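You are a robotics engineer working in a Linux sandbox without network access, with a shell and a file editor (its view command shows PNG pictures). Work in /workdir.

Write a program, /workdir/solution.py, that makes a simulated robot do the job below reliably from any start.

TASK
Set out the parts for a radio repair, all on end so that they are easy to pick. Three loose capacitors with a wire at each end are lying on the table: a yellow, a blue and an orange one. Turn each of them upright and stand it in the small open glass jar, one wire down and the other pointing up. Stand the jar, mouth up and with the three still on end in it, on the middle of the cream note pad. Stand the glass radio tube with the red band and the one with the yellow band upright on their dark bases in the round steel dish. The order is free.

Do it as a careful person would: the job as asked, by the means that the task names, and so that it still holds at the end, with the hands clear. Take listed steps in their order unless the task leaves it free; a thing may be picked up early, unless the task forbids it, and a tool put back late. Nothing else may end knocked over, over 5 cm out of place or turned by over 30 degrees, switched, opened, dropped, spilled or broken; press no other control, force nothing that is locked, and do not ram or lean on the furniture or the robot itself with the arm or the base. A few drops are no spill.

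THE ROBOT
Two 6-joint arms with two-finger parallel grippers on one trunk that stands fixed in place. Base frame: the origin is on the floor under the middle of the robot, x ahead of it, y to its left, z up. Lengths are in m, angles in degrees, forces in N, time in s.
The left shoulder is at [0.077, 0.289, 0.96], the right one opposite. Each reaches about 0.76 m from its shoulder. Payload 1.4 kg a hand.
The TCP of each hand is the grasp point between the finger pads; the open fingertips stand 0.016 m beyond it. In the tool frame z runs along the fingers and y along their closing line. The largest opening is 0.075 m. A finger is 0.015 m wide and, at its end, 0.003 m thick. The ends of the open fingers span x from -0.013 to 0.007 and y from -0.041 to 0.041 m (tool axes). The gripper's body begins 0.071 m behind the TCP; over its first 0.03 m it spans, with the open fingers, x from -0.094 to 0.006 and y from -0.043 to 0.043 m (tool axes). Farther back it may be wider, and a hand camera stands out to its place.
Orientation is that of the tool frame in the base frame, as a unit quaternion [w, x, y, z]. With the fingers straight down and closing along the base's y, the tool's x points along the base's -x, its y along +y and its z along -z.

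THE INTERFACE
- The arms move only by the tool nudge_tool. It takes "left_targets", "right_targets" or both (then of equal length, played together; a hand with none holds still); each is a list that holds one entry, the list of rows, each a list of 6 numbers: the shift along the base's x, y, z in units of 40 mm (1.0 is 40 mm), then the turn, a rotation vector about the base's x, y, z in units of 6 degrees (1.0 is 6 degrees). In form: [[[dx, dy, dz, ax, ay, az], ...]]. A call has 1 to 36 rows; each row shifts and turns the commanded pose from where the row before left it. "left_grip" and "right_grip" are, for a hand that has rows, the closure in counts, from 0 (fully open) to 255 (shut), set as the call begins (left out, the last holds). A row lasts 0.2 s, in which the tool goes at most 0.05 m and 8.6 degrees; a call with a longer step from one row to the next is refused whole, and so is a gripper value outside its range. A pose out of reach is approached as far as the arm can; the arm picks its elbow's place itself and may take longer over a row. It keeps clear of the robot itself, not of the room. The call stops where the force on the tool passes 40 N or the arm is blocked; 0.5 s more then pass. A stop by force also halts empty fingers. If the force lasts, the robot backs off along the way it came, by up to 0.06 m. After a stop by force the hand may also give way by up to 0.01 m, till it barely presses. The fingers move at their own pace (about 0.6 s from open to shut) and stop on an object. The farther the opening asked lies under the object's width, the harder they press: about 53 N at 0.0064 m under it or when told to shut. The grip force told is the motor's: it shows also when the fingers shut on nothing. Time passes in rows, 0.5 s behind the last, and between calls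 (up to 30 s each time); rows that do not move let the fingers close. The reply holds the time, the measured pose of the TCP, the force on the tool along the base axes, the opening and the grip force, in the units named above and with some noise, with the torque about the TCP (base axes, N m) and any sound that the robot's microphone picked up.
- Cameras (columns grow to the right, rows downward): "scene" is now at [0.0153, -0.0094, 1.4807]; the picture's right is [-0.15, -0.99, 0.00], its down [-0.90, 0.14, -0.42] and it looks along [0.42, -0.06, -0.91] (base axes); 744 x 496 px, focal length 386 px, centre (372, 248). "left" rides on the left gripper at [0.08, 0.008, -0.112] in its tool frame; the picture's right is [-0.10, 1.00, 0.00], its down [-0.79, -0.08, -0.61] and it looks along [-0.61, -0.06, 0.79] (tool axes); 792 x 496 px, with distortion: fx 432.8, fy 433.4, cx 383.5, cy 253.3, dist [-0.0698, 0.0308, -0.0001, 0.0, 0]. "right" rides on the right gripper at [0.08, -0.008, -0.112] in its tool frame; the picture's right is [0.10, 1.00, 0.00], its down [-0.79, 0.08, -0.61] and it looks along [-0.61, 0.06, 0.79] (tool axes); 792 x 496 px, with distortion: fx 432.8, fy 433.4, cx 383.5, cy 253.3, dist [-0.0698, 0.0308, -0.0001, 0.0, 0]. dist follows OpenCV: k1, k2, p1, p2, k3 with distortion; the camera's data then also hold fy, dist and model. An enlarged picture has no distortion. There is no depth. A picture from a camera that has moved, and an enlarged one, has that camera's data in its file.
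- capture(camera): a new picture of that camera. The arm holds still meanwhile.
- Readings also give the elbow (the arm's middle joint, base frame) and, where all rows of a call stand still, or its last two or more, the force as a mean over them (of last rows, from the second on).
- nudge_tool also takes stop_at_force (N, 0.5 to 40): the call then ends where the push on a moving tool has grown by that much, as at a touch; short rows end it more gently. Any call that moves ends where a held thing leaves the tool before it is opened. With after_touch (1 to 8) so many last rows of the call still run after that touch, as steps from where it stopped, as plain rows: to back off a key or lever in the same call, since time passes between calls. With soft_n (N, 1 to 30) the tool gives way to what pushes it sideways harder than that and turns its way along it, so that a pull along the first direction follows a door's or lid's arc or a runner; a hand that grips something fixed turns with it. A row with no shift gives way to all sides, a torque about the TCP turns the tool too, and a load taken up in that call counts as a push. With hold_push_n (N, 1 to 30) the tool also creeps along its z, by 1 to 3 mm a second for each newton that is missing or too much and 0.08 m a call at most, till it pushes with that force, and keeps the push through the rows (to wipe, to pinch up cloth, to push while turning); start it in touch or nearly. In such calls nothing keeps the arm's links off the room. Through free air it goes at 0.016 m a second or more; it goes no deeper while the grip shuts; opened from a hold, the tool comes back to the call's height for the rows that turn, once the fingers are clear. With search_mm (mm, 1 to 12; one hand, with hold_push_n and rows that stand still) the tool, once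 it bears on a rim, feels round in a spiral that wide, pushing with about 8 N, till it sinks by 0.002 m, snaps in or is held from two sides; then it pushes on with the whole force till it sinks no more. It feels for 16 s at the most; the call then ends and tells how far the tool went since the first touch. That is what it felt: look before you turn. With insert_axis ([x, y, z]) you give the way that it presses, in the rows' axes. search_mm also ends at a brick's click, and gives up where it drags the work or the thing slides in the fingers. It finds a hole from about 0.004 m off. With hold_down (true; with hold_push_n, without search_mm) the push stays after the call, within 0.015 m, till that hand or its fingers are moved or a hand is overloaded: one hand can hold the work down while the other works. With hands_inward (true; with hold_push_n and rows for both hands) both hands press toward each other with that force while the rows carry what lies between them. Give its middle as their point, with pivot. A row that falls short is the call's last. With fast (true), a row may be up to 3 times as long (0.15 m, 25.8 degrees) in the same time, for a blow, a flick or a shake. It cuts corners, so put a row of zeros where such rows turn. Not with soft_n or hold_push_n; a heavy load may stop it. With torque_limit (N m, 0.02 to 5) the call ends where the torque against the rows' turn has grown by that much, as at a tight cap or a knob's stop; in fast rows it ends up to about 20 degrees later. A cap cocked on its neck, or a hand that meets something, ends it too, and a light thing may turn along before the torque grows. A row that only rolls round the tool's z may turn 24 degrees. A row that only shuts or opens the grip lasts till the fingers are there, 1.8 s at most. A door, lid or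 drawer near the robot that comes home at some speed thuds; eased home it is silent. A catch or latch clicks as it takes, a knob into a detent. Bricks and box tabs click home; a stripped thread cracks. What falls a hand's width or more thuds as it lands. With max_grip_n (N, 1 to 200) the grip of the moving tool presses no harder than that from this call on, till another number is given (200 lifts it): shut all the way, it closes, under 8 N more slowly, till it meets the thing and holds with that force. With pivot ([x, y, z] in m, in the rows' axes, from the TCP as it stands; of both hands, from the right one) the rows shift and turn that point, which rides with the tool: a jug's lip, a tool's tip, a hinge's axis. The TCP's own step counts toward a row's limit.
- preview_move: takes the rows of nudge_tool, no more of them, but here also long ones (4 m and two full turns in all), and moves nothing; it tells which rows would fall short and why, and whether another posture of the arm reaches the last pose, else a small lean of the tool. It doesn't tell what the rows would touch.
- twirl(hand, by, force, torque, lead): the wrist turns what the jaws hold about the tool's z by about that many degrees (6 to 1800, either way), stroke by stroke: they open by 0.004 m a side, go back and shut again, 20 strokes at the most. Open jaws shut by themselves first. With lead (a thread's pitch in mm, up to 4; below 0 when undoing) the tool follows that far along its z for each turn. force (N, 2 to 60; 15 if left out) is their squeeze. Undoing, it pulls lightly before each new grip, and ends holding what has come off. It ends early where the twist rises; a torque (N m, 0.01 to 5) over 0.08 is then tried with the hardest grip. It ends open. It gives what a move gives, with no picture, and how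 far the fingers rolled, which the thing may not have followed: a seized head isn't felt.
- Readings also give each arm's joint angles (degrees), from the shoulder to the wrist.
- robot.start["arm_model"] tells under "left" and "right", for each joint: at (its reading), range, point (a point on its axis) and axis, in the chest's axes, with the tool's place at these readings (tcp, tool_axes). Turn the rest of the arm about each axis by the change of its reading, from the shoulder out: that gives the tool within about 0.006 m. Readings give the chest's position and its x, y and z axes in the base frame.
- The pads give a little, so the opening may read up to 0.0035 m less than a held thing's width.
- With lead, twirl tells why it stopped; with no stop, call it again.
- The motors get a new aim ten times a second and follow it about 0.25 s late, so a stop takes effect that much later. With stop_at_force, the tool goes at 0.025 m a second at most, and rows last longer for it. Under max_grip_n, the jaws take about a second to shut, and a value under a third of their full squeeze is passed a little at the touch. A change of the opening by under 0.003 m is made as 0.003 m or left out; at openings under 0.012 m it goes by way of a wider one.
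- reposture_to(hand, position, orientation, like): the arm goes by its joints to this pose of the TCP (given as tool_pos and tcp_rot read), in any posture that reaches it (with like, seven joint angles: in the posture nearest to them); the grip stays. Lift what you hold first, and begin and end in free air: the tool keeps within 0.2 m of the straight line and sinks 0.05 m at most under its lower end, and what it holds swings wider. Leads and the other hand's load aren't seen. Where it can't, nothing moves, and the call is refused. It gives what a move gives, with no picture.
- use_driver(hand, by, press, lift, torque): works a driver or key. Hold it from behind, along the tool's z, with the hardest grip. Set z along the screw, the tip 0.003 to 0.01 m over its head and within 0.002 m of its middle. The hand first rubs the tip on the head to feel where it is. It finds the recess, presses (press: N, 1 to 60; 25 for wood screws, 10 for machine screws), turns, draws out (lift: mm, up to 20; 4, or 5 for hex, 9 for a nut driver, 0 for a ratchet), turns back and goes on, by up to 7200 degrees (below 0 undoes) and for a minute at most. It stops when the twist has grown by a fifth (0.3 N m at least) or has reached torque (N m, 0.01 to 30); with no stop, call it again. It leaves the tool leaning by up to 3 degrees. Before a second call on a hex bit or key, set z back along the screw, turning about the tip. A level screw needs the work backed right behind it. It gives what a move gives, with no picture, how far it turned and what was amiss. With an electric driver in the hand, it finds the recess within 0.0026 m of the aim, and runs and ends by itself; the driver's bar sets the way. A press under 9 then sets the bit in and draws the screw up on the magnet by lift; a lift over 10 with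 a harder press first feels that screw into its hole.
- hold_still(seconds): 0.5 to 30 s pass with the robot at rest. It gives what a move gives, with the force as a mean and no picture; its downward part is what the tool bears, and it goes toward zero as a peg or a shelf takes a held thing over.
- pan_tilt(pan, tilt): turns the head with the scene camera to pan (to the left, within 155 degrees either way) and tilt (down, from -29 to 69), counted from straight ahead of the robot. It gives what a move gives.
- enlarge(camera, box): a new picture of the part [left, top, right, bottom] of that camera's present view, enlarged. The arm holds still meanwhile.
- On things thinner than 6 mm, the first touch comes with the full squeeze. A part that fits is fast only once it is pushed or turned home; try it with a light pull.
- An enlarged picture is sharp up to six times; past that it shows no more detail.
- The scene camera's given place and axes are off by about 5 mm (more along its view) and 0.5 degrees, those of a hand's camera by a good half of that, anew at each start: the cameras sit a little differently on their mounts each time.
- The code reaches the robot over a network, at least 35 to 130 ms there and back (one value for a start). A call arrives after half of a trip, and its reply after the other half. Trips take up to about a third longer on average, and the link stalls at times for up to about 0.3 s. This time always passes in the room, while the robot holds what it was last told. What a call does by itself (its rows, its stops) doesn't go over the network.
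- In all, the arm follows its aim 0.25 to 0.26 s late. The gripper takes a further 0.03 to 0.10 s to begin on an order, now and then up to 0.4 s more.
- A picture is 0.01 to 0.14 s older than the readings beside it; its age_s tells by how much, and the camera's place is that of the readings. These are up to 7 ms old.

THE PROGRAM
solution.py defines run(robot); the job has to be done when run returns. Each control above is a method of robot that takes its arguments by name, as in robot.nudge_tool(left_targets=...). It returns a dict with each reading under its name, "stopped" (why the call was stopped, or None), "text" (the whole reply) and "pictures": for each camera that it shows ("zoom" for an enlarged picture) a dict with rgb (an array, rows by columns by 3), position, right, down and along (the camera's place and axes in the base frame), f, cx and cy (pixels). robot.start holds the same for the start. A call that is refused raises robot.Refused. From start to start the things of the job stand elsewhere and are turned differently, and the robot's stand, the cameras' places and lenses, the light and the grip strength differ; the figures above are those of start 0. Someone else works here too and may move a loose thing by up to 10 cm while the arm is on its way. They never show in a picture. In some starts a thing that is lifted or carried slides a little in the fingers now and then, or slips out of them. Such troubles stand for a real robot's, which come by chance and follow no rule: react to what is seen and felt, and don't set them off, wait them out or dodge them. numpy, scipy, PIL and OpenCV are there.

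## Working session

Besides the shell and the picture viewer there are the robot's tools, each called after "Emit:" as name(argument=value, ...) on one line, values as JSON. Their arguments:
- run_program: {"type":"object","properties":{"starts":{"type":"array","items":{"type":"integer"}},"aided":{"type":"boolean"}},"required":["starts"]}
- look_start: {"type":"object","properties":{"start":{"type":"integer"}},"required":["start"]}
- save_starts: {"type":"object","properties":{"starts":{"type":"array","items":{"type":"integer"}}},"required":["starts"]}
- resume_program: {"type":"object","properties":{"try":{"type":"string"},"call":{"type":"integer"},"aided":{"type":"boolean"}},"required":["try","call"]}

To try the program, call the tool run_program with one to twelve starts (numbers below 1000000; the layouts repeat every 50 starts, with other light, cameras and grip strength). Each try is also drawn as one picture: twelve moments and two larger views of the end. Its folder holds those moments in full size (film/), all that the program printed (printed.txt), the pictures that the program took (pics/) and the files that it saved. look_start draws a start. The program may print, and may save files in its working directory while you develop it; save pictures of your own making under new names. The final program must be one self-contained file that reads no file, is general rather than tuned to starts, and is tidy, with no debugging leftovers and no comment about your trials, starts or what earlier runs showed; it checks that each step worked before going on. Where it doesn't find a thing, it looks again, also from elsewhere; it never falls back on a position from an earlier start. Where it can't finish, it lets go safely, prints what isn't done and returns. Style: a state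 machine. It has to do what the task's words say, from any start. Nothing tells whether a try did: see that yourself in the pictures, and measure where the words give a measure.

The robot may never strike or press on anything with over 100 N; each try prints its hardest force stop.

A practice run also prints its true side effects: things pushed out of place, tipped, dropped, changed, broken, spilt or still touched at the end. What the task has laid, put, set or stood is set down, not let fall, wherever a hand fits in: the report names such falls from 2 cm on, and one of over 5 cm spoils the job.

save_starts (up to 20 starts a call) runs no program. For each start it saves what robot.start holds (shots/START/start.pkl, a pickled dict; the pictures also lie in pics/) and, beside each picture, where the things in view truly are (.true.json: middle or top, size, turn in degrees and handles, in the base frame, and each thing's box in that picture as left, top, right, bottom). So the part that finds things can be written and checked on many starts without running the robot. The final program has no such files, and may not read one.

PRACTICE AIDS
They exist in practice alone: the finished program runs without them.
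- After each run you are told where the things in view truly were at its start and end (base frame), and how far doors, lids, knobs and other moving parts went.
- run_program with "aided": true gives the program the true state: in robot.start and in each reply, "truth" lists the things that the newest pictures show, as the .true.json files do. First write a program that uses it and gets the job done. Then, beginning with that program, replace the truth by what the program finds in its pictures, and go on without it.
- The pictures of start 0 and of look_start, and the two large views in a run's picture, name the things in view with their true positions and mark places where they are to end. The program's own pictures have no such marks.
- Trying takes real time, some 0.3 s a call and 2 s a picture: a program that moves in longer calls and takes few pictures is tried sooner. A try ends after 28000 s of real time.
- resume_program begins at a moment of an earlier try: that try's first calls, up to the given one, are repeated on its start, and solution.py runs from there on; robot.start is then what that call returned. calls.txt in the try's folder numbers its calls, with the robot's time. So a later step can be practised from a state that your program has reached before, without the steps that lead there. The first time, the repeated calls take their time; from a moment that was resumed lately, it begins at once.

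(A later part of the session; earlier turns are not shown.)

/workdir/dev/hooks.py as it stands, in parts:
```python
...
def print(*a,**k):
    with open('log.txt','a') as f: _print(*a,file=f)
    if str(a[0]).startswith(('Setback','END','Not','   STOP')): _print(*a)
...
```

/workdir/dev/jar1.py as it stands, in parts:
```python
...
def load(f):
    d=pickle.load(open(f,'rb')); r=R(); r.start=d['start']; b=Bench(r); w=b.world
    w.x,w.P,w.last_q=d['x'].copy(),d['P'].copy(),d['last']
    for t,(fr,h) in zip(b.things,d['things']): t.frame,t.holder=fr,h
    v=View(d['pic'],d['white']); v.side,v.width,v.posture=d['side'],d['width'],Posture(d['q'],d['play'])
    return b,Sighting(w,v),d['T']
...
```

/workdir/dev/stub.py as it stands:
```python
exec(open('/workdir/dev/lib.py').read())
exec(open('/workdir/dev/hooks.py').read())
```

Emit:
run_program(starts=[101,102,103,105,106,107,109,111])

```text
start 101: the program ran to its end; ended at 413 s after 229 calls; force stops 0; side effects: none; picture: runs/030_start101/film.png
truly, at the start (base frame, m): electrolytic capacitor middle [0.358, 0.203, 0.766], turned -136.0 degrees; nut jar top [0.347, 0.125, 0.764], turned -1.0 degrees; dipped film capacitor middle [0.379, -0.082, 0.767], turned 78.0 degrees; polyester capacitor middle [0.43, 0.189, 0.765], turned 76.0 degrees; small glass jar middle [0.347, 0.125, 0.786], turned -1.0 degrees; stock list pad middle [0.439, 0.344, 0.762], turned -77.0 degrees; six-volt radio tube middle [0.446, -0.037, 0.802], turned 156.0 degrees; dish top [0.41, -0.318, 0.774], turned -45.0 degrees; four-volt radio tube middle [0.546, -0.296, 0.807], turned 10.0 degrees; steel parts dish middle [0.41, -0.318, 0.781], turned -45.0 degrees; old paper capacitor middle [0.585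, -0.185, 0.768], turned -80.0 degrees; large carbon resistor middle [0.585, 0.05, 0.764], turned -82.0 degrees; jar lid middle [0.57, 0.35, 0.766], turned -90.0 degrees; film resistor middle [0.635, 0.015, 0.764], turned -102.0 degrees
truly, at the end (base frame, m): electrolytic capacitor middle [0.43, 0.338, 0.811], turned -49.0 degrees; nut jar top [0.437, 0.344, 0.768], turned 47.0 degrees; dipped film capacitor middle [0.443, 0.344, 0.81], turned -69.0 degrees; polyester capacitor middle [0.431, 0.353, 0.815], turned 176.0 degrees; small glass jar middle [0.437, 0.344, 0.79], turned 47.0 degrees; stock list pad middle [0.439, 0.344, 0.762], turned -77.0 degrees; six-volt radio tube middle [0.44, -0.319, 0.816], turned 123.0 degrees; dish top [0.41, -0.318, 0.774], turned -45.0 degrees; four-volt radio tube middle [0.398, -0.294, 0.821], turned -5.0 degrees; steel parts dish middle [0.41, -0.318, 0.781], turned -45.0 degrees; sponge middle [0.5, -0.49, 0.776]; unsealed disc pouch middle [0.46, -0.78, 0.764], turned -96.0 degrees; parts scale tare button middle [0.604, -0.46, 0.779], slid to -0.0 (shut 0.0, open 0.002); jar lid middle [0.57, 0.35, 0.766], turned -90.0 degrees
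truly, parts that move: parts scale tare button slides from 0 (shut) to 2 (open) mm: -0 at the start, -0 to -0 on the way, -0 at the end; tester test key slides from 0 (shut) to 2 (open) mm: -0 at the start, -0 to -0 on the way, -0 at the end; tester range dial turns from 0 (shut) to 120 (open) degrees: 0 at the start, 0 to 0 on the way, 0 at the end

start 102: the program ran to its end; ended at 567 s after 290 calls; force stops 0; side effects: none; picture: runs/030_start102/film.png
truly, at the start (base frame, m): electrolytic capacitor middle [0.368, 0.04, 0.766], turned -115.0 degrees; nut jar top [0.565, -0.064, 0.764], turned -85.0 degrees; dipped film capacitor middle [0.464, -0.009, 0.767], turned 153.0 degrees; polyester capacitor middle [0.48, 0.091, 0.765], turned 109.0 degrees; small glass jar middle [0.565, -0.064, 0.786], turned -85.0 degrees; stock list pad middle [0.469, 0.291, 0.762], turned -105.0 degrees; six-volt radio tube middle [0.407, -0.08, 0.802], turned 175.0 degrees; dish top [0.492, -0.35, 0.774], turned -48.0 degrees; four-volt radio tube middle [0.487, -0.132, 0.807], turned 166.0 degrees; steel parts dish middle [0.492, -0.35, 0.781], turned -48.0 degrees; old paper capacitor middle [0.635, -0.235, 0.768], turned -80.0 degrees; large carbon resistor middle [0.635, 0.0, 0.764], turned -82.0 degrees; jar lid middle [0.62, 0.3, 0.766], turned -90.0 degrees; film resistor middle [0.685, -0.035, 0.764], turned -102.0 degrees; sponge middle [0.55, -0.54, 0.776]; tester range dial middle [0.743, -0.284, 0.808], turned to 0.0 degrees (shut 0.0, open 120.0)
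truly, at the end (base frame, m): electrolytic capacitor middle [0.465, 0.299, 0.809], turned -132.0 degrees; nut jar top [0.468, 0.293, 0.768], turned -57.0 degrees; dipped film capacitor middle [0.466, 0.284, 0.811], turned 169.0 degrees; polyester capacitor middle [0.478, 0.295, 0.815], turned 28.0 degrees; small glass jar middle [0.468, 0.293, 0.79], turned -57.0 degrees; stock list pad middle [0.469, 0.291, 0.762], turned -105.0 degrees; six-volt radio tube middle [0.524, -0.353, 0.816], turned 140.0 degrees; dish top [0.492, -0.35, 0.774], turned -48.0 degrees; four-volt radio tube middle [0.479, -0.373, 0.821], turned 159.0 degrees; steel parts dish middle [0.492, -0.35, 0.781], turned -48.0 degrees; sponge middle [0.55, -0.54, 0.776]
truly, parts that move: tester range dial turns from 0 (shut) to 120 (open) degrees: 0 at the start, 0 to 0 on the way, 0 at the end; tester test key slides from 0 (shut) to 2 (open) mm: -0 at the start, -0 to -0 on the way, -0 at the end; parts scale tare button slides from 0 (shut) to 2 (open) mm: -0 at the start, -0 to -0 on the way, -0 at the end; left sprung contact slides from 0 (shut) to 1 (open) mm: -0 at the start, -0 to -0 on the way, -0 at the end; case lid turns from 0 (shut) to 150 (open) degrees: -0 at the start, -0 to -0 on the way, -0 at the end
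Setback: the yellow capacitor is not seen where it should be.
Setback: the yellow capacitor met something on its way into the jar.
Setback: the yellow capacitor met something on its way into the jar.

start 103: the program ran to its end; ended at 454 s after 242 calls; force stops 0; side effects: none; picture: runs/030_start103/film.png
truly, at the start (base frame, m): electrolytic capacitor middle [0.483, 0.014, 0.766], turned 20.0 degrees; nut jar top [0.61, 0.034, 0.764], turned 157.0 degrees; dipped film capacitor middle [0.451, -0.178, 0.767], turned -111.0 degrees; polyester capacitor middle [0.617, 0.131, 0.765], turned 152.0 degrees; small glass jar middle [0.61, 0.034, 0.786], turned 157.0 degrees; stock list pad middle [0.467, 0.311, 0.762], turned -42.0 degrees; six-volt radio tube middle [0.598, -0.126, 0.802], turned 108.0 degrees; dish top [0.542, -0.394, 0.774], turned 13.0 degrees; four-volt radio tube middle [0.635, -0.249, 0.807], turned 162.0 degrees; steel parts dish middle [0.542, -0.394, 0.781], turned 13.0 degrees
truly, at the end (base frame, m): electrolytic capacitor middle [0.468, 0.32, 0.814], turned -50.0 degrees; nut jar top [0.469, 0.312, 0.768], turned -178.0 degrees; dipped film capacitor middle [0.463, 0.307, 0.81], turned -38.0 degrees; polyester capacitor middle [0.479, 0.308, 0.815], turned -29.0 degrees; small glass jar middle [0.469, 0.312, 0.79], turned -178.0 degrees; stock list pad middle [0.467, 0.311, 0.762], turned -42.0 degrees; six-volt radio tube middle [0.57, -0.4, 0.816], turned 75.0 degrees; dish top [0.542, -0.394, 0.774], turned 13.0 degrees; four-volt radio tube middle [0.533, -0.367, 0.821], turned 112.0 degrees; steel parts dish middle [0.542, -0.394, 0.781], turned 13.0 degrees; sponge middle [0.6, -0.59,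 0.776]
truly, parts that move: tester test key slides from 0 (shut) to 2 (open) mm: -0 at the start, -0 to -0 on the way, -0 at the end; tester range dial turns from 0 (shut) to 120 (open) degrees: 0 at the start, 0 to 0 on the way, 0 at the end; left sprung contact slides from 0 (shut) to 1 (open) mm: -0 at the start, -0 to -0 on the way, -0 at the end; parts scale tare button slides from 0 (shut) to 2 (open) mm: -0 at the start, -0 to -0 on the way, -0 at the end; right sprung contact slides from 0 (shut) to 1 (open) mm: -0 at the start, -0 to -0 on the way, -0 at the end
Setback: the left arm stopped: stopped in row 29 (left hand): the held thing left the tool; the commanded pose is now the measured one.

start 105: the program ran to its end; ended at 446 s after 230 calls; force stops 0; side effects: none; picture: runs/030_start105/film.png
truly, at the start (base frame, m): electrolytic capacitor middle [0.398, 0.194, 0.766], turned -20.0 degrees; nut jar top [0.385, 0.092, 0.764], turned 100.0 degrees; dipped film capacitor middle [0.479, 0.029, 0.767], turned 176.0 degrees; polyester capacitor middle [0.507, 0.196, 0.765], turned -100.0 degrees; small glass jar middle [0.385, 0.092, 0.786], turned 100.0 degrees; stock list pad middle [0.402, 0.362, 0.762], turned -70.0 degrees; six-volt radio tube middle [0.541, -0.017, 0.802], turned -19.0 degrees; dish top [0.405, -0.279, 0.774], turned -7.0 degrees; four-volt radio tube middle [0.469, -0.122, 0.807], turned -8.0 degrees; steel parts dish middle [0.405, -0.279, 0.781], turned -7.0 degrees; old paper capacitor middle [0.635, -0.185, 0.768], turned -80.0 degrees; large carbon resistor middle [0.635, 0.05, 0.764], turned -82.0 degrees
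truly, at the end (base frame, m): electrolytic capacitor middle [0.4, 0.369, 0.815], turned -41.0 degrees; nut jar top [0.401, 0.359, 0.768], turned 148.0 degrees; dipped film capacitor middle [0.409, 0.356, 0.811], turned 65.0 degrees; polyester capacitor middle [0.392, 0.357, 0.813], turned 23.0 degrees; small glass jar middle [0.401, 0.359, 0.79], turned 148.0 degrees; stock list pad middle [0.402, 0.362, 0.762], turned -70.0 degrees; six-volt radio tube middle [0.439, -0.279, 0.816], turned -47.0 degrees; dish top [0.405, -0.279, 0.774], turned -7.0 degrees; four-volt radio tube middle [0.393, -0.257, 0.821], turned -47.0 degrees; steel parts dish middle [0.405, -0.279, 0.781], turned -7.0 degrees; sponge middle [0.55, -0.49, 0.776]; unsealed disc pouch middle [0.51, -0.78, 0.764], turned -96.0 degrees
truly, parts that move: tester test key slides from 0 (shut) to 2 (open) mm: -0 at the start, -0 to -0 on the way, -0 at the end; tester range dial turns from 0 (shut) to 120 (open) degrees: 0 at the start, 0 to 0 on the way, 0 at the end; left sprung contact slides from 0 (shut) to 1 (open) mm: -0 at the start, -0 to -0 on the way, -0 at the end; parts scale tare button slides from 0 (shut) to 2 (open) mm: -0 at the start, -0 to -0 on the way, -0 at the end
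Setback: the orange capacitor is not seen where it should be.

start 106: the program ran to its end; ended at 416 s after 221 calls; force stops 0; side effects: none; picture: runs/030_start106/film.png
truly, at the start (base frame, m): electrolytic capacitor middle [0.453, 0.254, 0.766], turned -104.0 degrees; nut jar top [0.362, 0.074, 0.764], turned -16.0 degrees; dipped film capacitor middle [0.377, -0.076, 0.767], turned 35.0 degrees; polyester capacitor middle [0.517, 0.052, 0.765], turned -111.0 degrees; small glass jar middle [0.362, 0.074, 0.786], turned -16.0 degrees; stock list pad middle [0.433, 0.401, 0.762], turned -136.0 degrees; six-volt radio tube middle [0.469, -0.075, 0.802], turned -7.0 degrees; dish top [0.433, -0.326, 0.774], turned -113.0 degrees; four-volt radio tube middle [0.541, -0.164, 0.807], turned 23.0 degrees; steel parts dish middle [0.433, -0.326, 0.781], turned -113.0 degrees; old paper capacitor middle [0.635, -0.185, 0.768], turned -80.0 degrees; sponge middle [0.55, -0.49, 0.776]; jar lid middle [0.62, 0.35, 0.766], turned -90.0 degrees; tester test key middle [0.741, -0.184, 0.8], slid to -0.0 (shut 0.0, open 0.002); tester range dial middle [0.743, -0.234, 0.808], turned to 0.0 degrees (shut 0.0, open 120.0); large carbon resistor middle [0.635, 0.05, 0.764], turned -82.0 degrees
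truly, at the end (base frame, m): electrolytic capacitor middle [0.442, 0.407, 0.81], turned -52.0 degrees; nut jar top [0.434, 0.403, 0.768], turned 32.0 degrees; dipped film capacitor middle [0.427, 0.409, 0.811], turned -127.0 degrees; polyester capacitor middle [0.433, 0.393, 0.814], turned 73.0 degrees; small glass jar middle [0.434, 0.403, 0.79], turned 32.0 degrees; stock list pad middle [0.433, 0.401, 0.762], turned -136.0 degrees; six-volt radio tube middle [0.462, -0.329, 0.816], turned -35.0 degrees; dish top [0.433, -0.326, 0.774], turned -113.0 degrees; four-volt radio tube middle [0.421, -0.299, 0.821], turned -22.0 degrees; steel parts dish middle [0.433, -0.326, 0.781], turned -113.0 degrees; sponge middle [0.55, -0.49, 0.776]
truly, parts that move: tester test key slides from 0 (shut) to 2 (open) mm: -0 at the start, -0 to -0 on the way, -0 at the end; tester range dial turns from 0 (shut) to 120 (open) degrees: 0 at the start, 0 to 0 on the way, 0 at the end; parts scale tare button slides from 0 (shut) to 2 (open) mm: -0 at the start, -0 to -0 on the way, -0 at the end

start 107: the program ran to its end; ended at 473 s after 238 calls; force stops 0; side effects: none; picture: runs/030_start107/film.png
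truly, at the start (base frame, m): electrolytic capacitor middle [0.322, 0.11, 0.766], turned -41.0 degrees; nut jar top [0.39, -0.067, 0.764], turned 68.0 degrees; dipped film capacitor middle [0.334, -0.044, 0.767], turned -91.0 degrees; polyester capacitor middle [0.488, 0.065, 0.765], turned 163.0 degrees; small glass jar middle [0.39, -0.067, 0.786], turned 68.0 degrees; stock list pad middle [0.385, 0.357, 0.762], turned 19.0 degrees; six-volt radio tube middle [0.525, -0.012, 0.802], turned 82.0 degrees; dish top [0.428, -0.27, 0.774], turned 89.0 degrees; four-volt radio tube middle [0.518, -0.078, 0.807], turned -170.0 degrees; steel parts dish middle [0.428, -0.27, 0.781], turned 89.0 degrees; old paper capacitor middle [0.585, -0.235, 0.768], turned -80.0 degrees; large carbon resistor middle [0.585, 0.0, 0.764], turned -82.0 degrees; film resistor middle [0.635, -0.035, 0.764], turned -102.0 degrees
truly, at the end (base frame, m): electrolytic capacitor middle [0.394, 0.369, 0.815], turned -126.0 degrees; nut jar top [0.392, 0.359, 0.768], turned 125.0 degrees; dipped film capacitor middle [0.395, 0.354, 0.81], turned -171.0 degrees; polyester capacitor middle [0.381, 0.364, 0.815], turned 178.0 degrees; small glass jar middle [0.392, 0.359, 0.79], turned 125.0 degrees; stock list pad middle [0.386, 0.357, 0.762], turned 19.0 degrees; six-volt radio tube middle [0.459, -0.266, 0.816], turned 20.0 degrees; dish top [0.428, -0.27, 0.774], turned 89.0 degrees; four-volt radio tube middle [0.415, -0.247, 0.821], turned 150.0 degrees; sponge middle [0.5, -0.54, 0.776]; steel parts dish middle [0.428, -0.27, 0.781], turned 89.0 degrees; parts scale tare button middle [0.604, -0.51, 0.779], slid to -0.0 (shut 0.0, open 0.002)
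truly, parts that move: parts scale tare button slides from 0 (shut) to 2 (open) mm: -0 at the start, -0 to -0 on the way, -0 at the end; tester test key slides from 0 (shut) to 2 (open) mm: -0 at the start, -0 to -0 on the way, -0 at the end; tester range dial turns from 0 (shut) to 120 (open) degrees: 0 at the start, 0 to 0 on the way, 0 at the end; left sprung contact slides from 0 (shut) to 1 (open) mm: -0 at the start, -0 to -0 on the way, -0 at the end

start 109: the program ran to its end; ended at 412 s after 218 calls; force stops 0; side effects: none; picture: runs/030_start109/film.png
truly, at the start (base frame, m): electrolytic capacitor middle [0.413, 0.062, 0.766], turned -126.0 degrees; nut jar top [0.551, 0.089, 0.764], turned -86.0 degrees; dipped film capacitor middle [0.447, -0.055, 0.767], turned 135.0 degrees; polyester capacitor middle [0.5, 0.131, 0.765], turned 85.0 degrees; small glass jar middle [0.551, 0.089, 0.786], turned -86.0 degrees; stock list pad middle [0.48, 0.274, 0.762], turned 157.0 degrees; six-volt radio tube middle [0.616, -0.14, 0.802], turned -160.0 degrees; dish top [0.503, -0.301, 0.774], turned 179.0 degrees; four-volt radio tube middle [0.546, -0.168, 0.807], turned 162.0 degrees; steel parts dish middle [0.503, -0.301, 0.781], turned 179.0 degrees
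truly, at the end (base frame, m): electrolytic capacitor middle [0.478, 0.284, 0.815], turned 70.0 degrees; nut jar top [0.48, 0.275, 0.768], turned -64.0 degrees; dipped film capacitor middle [0.488, 0.271, 0.815], turned -9.0 degrees; polyester capacitor middle [0.472, 0.268, 0.814], turned -136.0 degrees; small glass jar middle [0.48, 0.275, 0.79], turned -64.0 degrees; stock list pad middle [0.48, 0.274, 0.762], turned 157.0 degrees; six-volt radio tube middle [0.532, -0.3, 0.816], turned -176.0 degrees; dish top [0.503, -0.301, 0.774], turned 179.0 degrees; four-volt radio tube middle [0.49, -0.276, 0.821], turned 115.0 degrees; steel parts dish middle [0.503, -0.301, 0.781], turned 179.0 degrees; sponge middle [0.6, -0.54, 0.776]
truly, parts that move: tester test key slides from 0 (shut) to 2 (open) mm: -0 at the start, -0 to -0 on the way, -0 at the end; tester range dial turns from 0 (shut) to 120 (open) degrees: 0 at the start, 0 to 0 on the way, 0 at the end; parts scale tare button slides from 0 (shut) to 2 (open) mm: -0 at the start, -0 to -0 on the way, -0 at the end

start 111: the program ran to its end; ended at 581 s after 287 calls; force stops 0; side effects: none; picture: runs/030_start111/film.png
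truly, at the start (base frame, m): electrolytic capacitor middle [0.442, -0.06, 0.766], turned -32.0 degrees; nut jar top [0.45, 0.037, 0.764], turned -47.0 degrees; dipped film capacitor middle [0.503, -0.167, 0.767], turned 27.0 degrees; polyester capacitor middle [0.579, -0.029, 0.765], turned -58.0 degrees; small glass jar middle [0.45, 0.037, 0.786], turned -47.0 degrees; stock list pad middle [0.454, 0.246, 0.762], turned 15.0 degrees; six-volt radio tube middle [0.582, -0.216, 0.802], turned -80.0 degrees; dish top [0.475, -0.355, 0.774], turned 25.0 degrees; four-volt radio tube middle [0.637, -0.299, 0.807], turned 89.0 degrees; steel parts dish middle [0.475, -0.355, 0.781], turned 25.0 degrees; old paper capacitor middle [0.685, -0.285, 0.768], turned -80.0 degrees
truly, at the end (base frame, m): electrolytic capacitor middle [0.454, 0.243, 0.811], turned 94.0 degrees; nut jar top [0.463, 0.245, 0.768], turned -29.0 degrees; dipped film capacitor middle [0.469, 0.242, 0.809], turned 79.0 degrees; polyester capacitor middle [0.463, 0.256, 0.815], turned 162.0 degrees; small glass jar middle [0.463, 0.245, 0.79], turned -29.0 degrees; stock list pad middle [0.454, 0.246, 0.762], turned 15.0 degrees; six-volt radio tube middle [0.502, -0.358, 0.816], turned -99.0 degrees; dish top [0.475, -0.355, 0.774], turned 25.0 degrees; four-volt radio tube middle [0.458, -0.337, 0.821], turned 75.0 degrees; steel parts dish middle [0.475, -0.355, 0.781], turned 25.0 degrees; sponge middle [0.6, -0.59, 0.776]
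truly, parts that move: tester test key slides from 0 (shut) to 2 (open) mm: -0 at the start, -0 to -0 on the way, -0 at the end; tester range dial turns from 0 (shut) to 120 (open) degrees: 0 at the start, 0 to 0 on the way, 0 at the end; parts scale tare button slides from 0 (shut) to 2 (open) mm: -0 at the start, -0 to -0 on the way, -0 at the end; right sprung contact slides from 0 (shut) to 1 (open) mm: -0 at the start, -0 to -0 on the way, -0 at the end; case lid turns from 0 (shut) to 150 (open) degrees: -0 at the start, -0 to -0 on the way, -0 at the end
Setback: the blue capacitor met something on its way into the jar.
```

View /workdir/runs/030_start111/film.png

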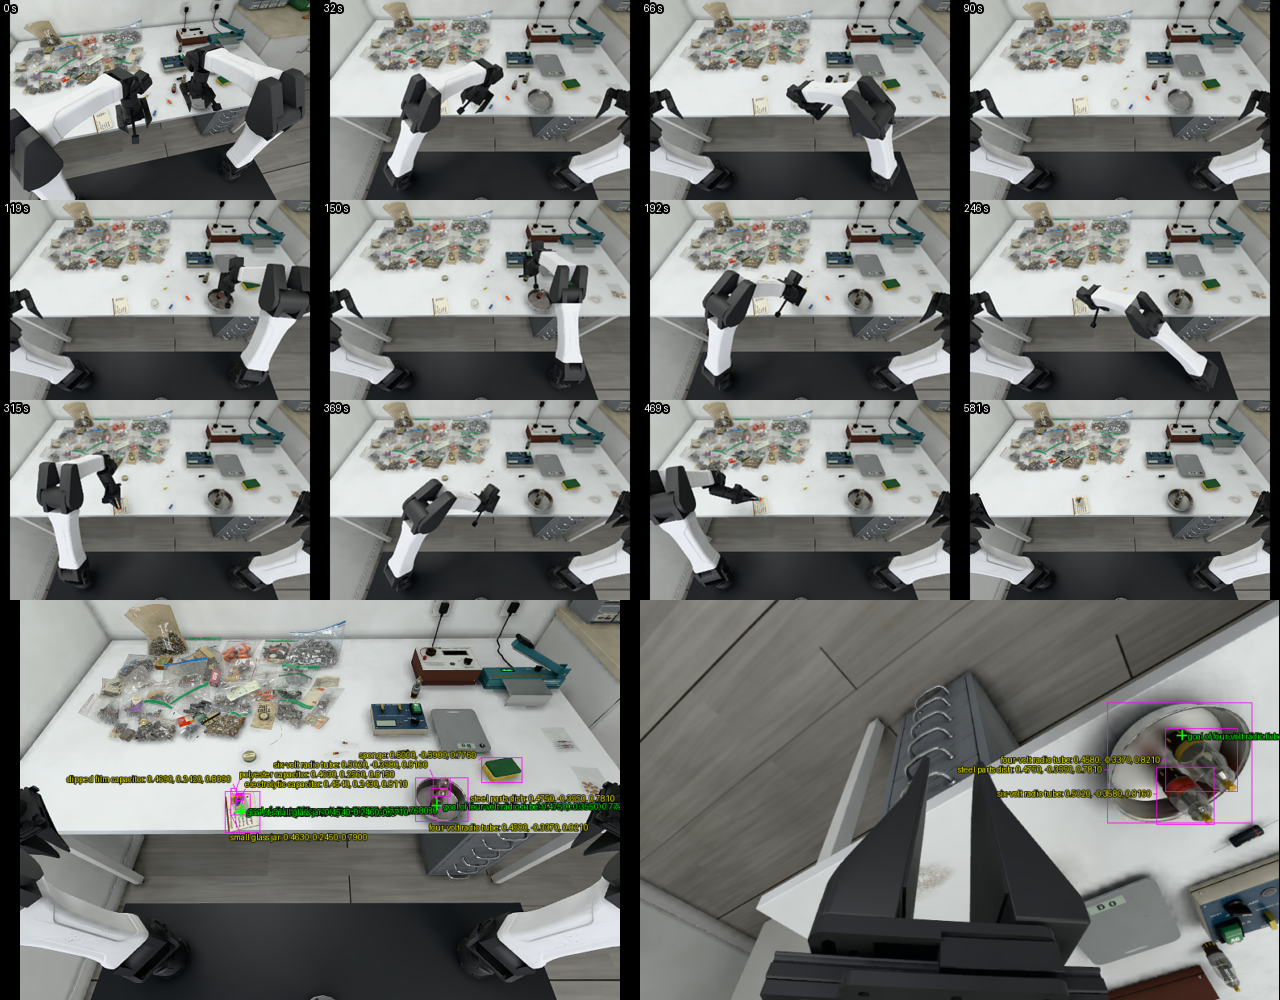

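```bash
cd /workdir && ls runs/030_start103 && grep -n -i "left the tool\|stopped" runs/030_start103/calls.txt | head; sed -n 1,5p runs/030_start103/calls.txt | cut -c1-250; wc -l runs/030_start103/calls.txt
```

```text
calls.txt
film
film.png
pics
printed.txt
solution.py
1 1.1 s pan_tilt
2 5.4 s nudge_tool
3 8.8 s nudge_tool
4 8.9 s enlarge
5 9.0 s enlarge
242 runs/030_start103/calls.txt
```

```bash
cd /workdir && cat > dev/joff.py <<'EOF'
import pickle,sys,glob,numpy as np
np.set_printoptions(suppress=True,precision=1,linewidth=200)
for run in sys.argv[1:]:
    try: L=pickle.load(open(run+'/calls.pkl','rb'))
    except Exception: continue
    T={}; out=[]; last=None
    for n,name,k,rep in L:
        tr={t['name']:t for t in rep.get('truth') or []}
        T.update(tr)
        if 'small glass jar' in tr and 'stock list pad' in T:
            d=(np.array(T['small glass jar']['centre'])-T['stock list pad']['centre'])*1e3
            if np.hypot(*d[:2])<25 and abs(d[2]-28)<1.1:
                if last is None or np.hypot(*(d-last)[:2])>1.5: out.append('%d:(%.0f %.0f)'%(n,d[0],d[1])); last=d
    print(run[5:],' '.join(out))
EOF
python3 dev/joff.py runs/025* runs/026* runs/028* runs/029*
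```

```text
025_start24 1:(3 -7) 11:(5 -7) 23:(6 -9) 24:(8 -9)
026_start51 97:(0 1)
026_start52 99:(-1 -1)
026_start55 95:(-2 1) 96:(0 1)
026_start57 101:(0 2)
026_start58 102:(-1 0)
026_start60 
026_start76 98:(0 1)
026_start77 94:(-1 0) 95:(1 1) 232:(2 -1)
028_start54 121:(3 0) 196:(5 0) 197:(3 -1)
028_start58 
028_start60 274:(-6 3) 347:(-4 4)
028_start65 
028_start69 
028_start72 
029_start54 166:(1 1) 239:(1 -1) 241:(1 -3)
029_start58 167:(1 0) 168:(3 0) 242:(7 -1)
029_start60 195:(5 2) 263:(6 4)
029_start65 175:(4 2) 212:(6 2) 213:(5 0)
029_start69 172:(0 1) 209:(2 0) 210:(0 1)
029_start79 129:(-3 -1) 240:(-5 0)
```

```bash
cd /workdir && cp dev/stub.py solution.py && cat dev/mode.txt | wc -c
```

```text
0
```

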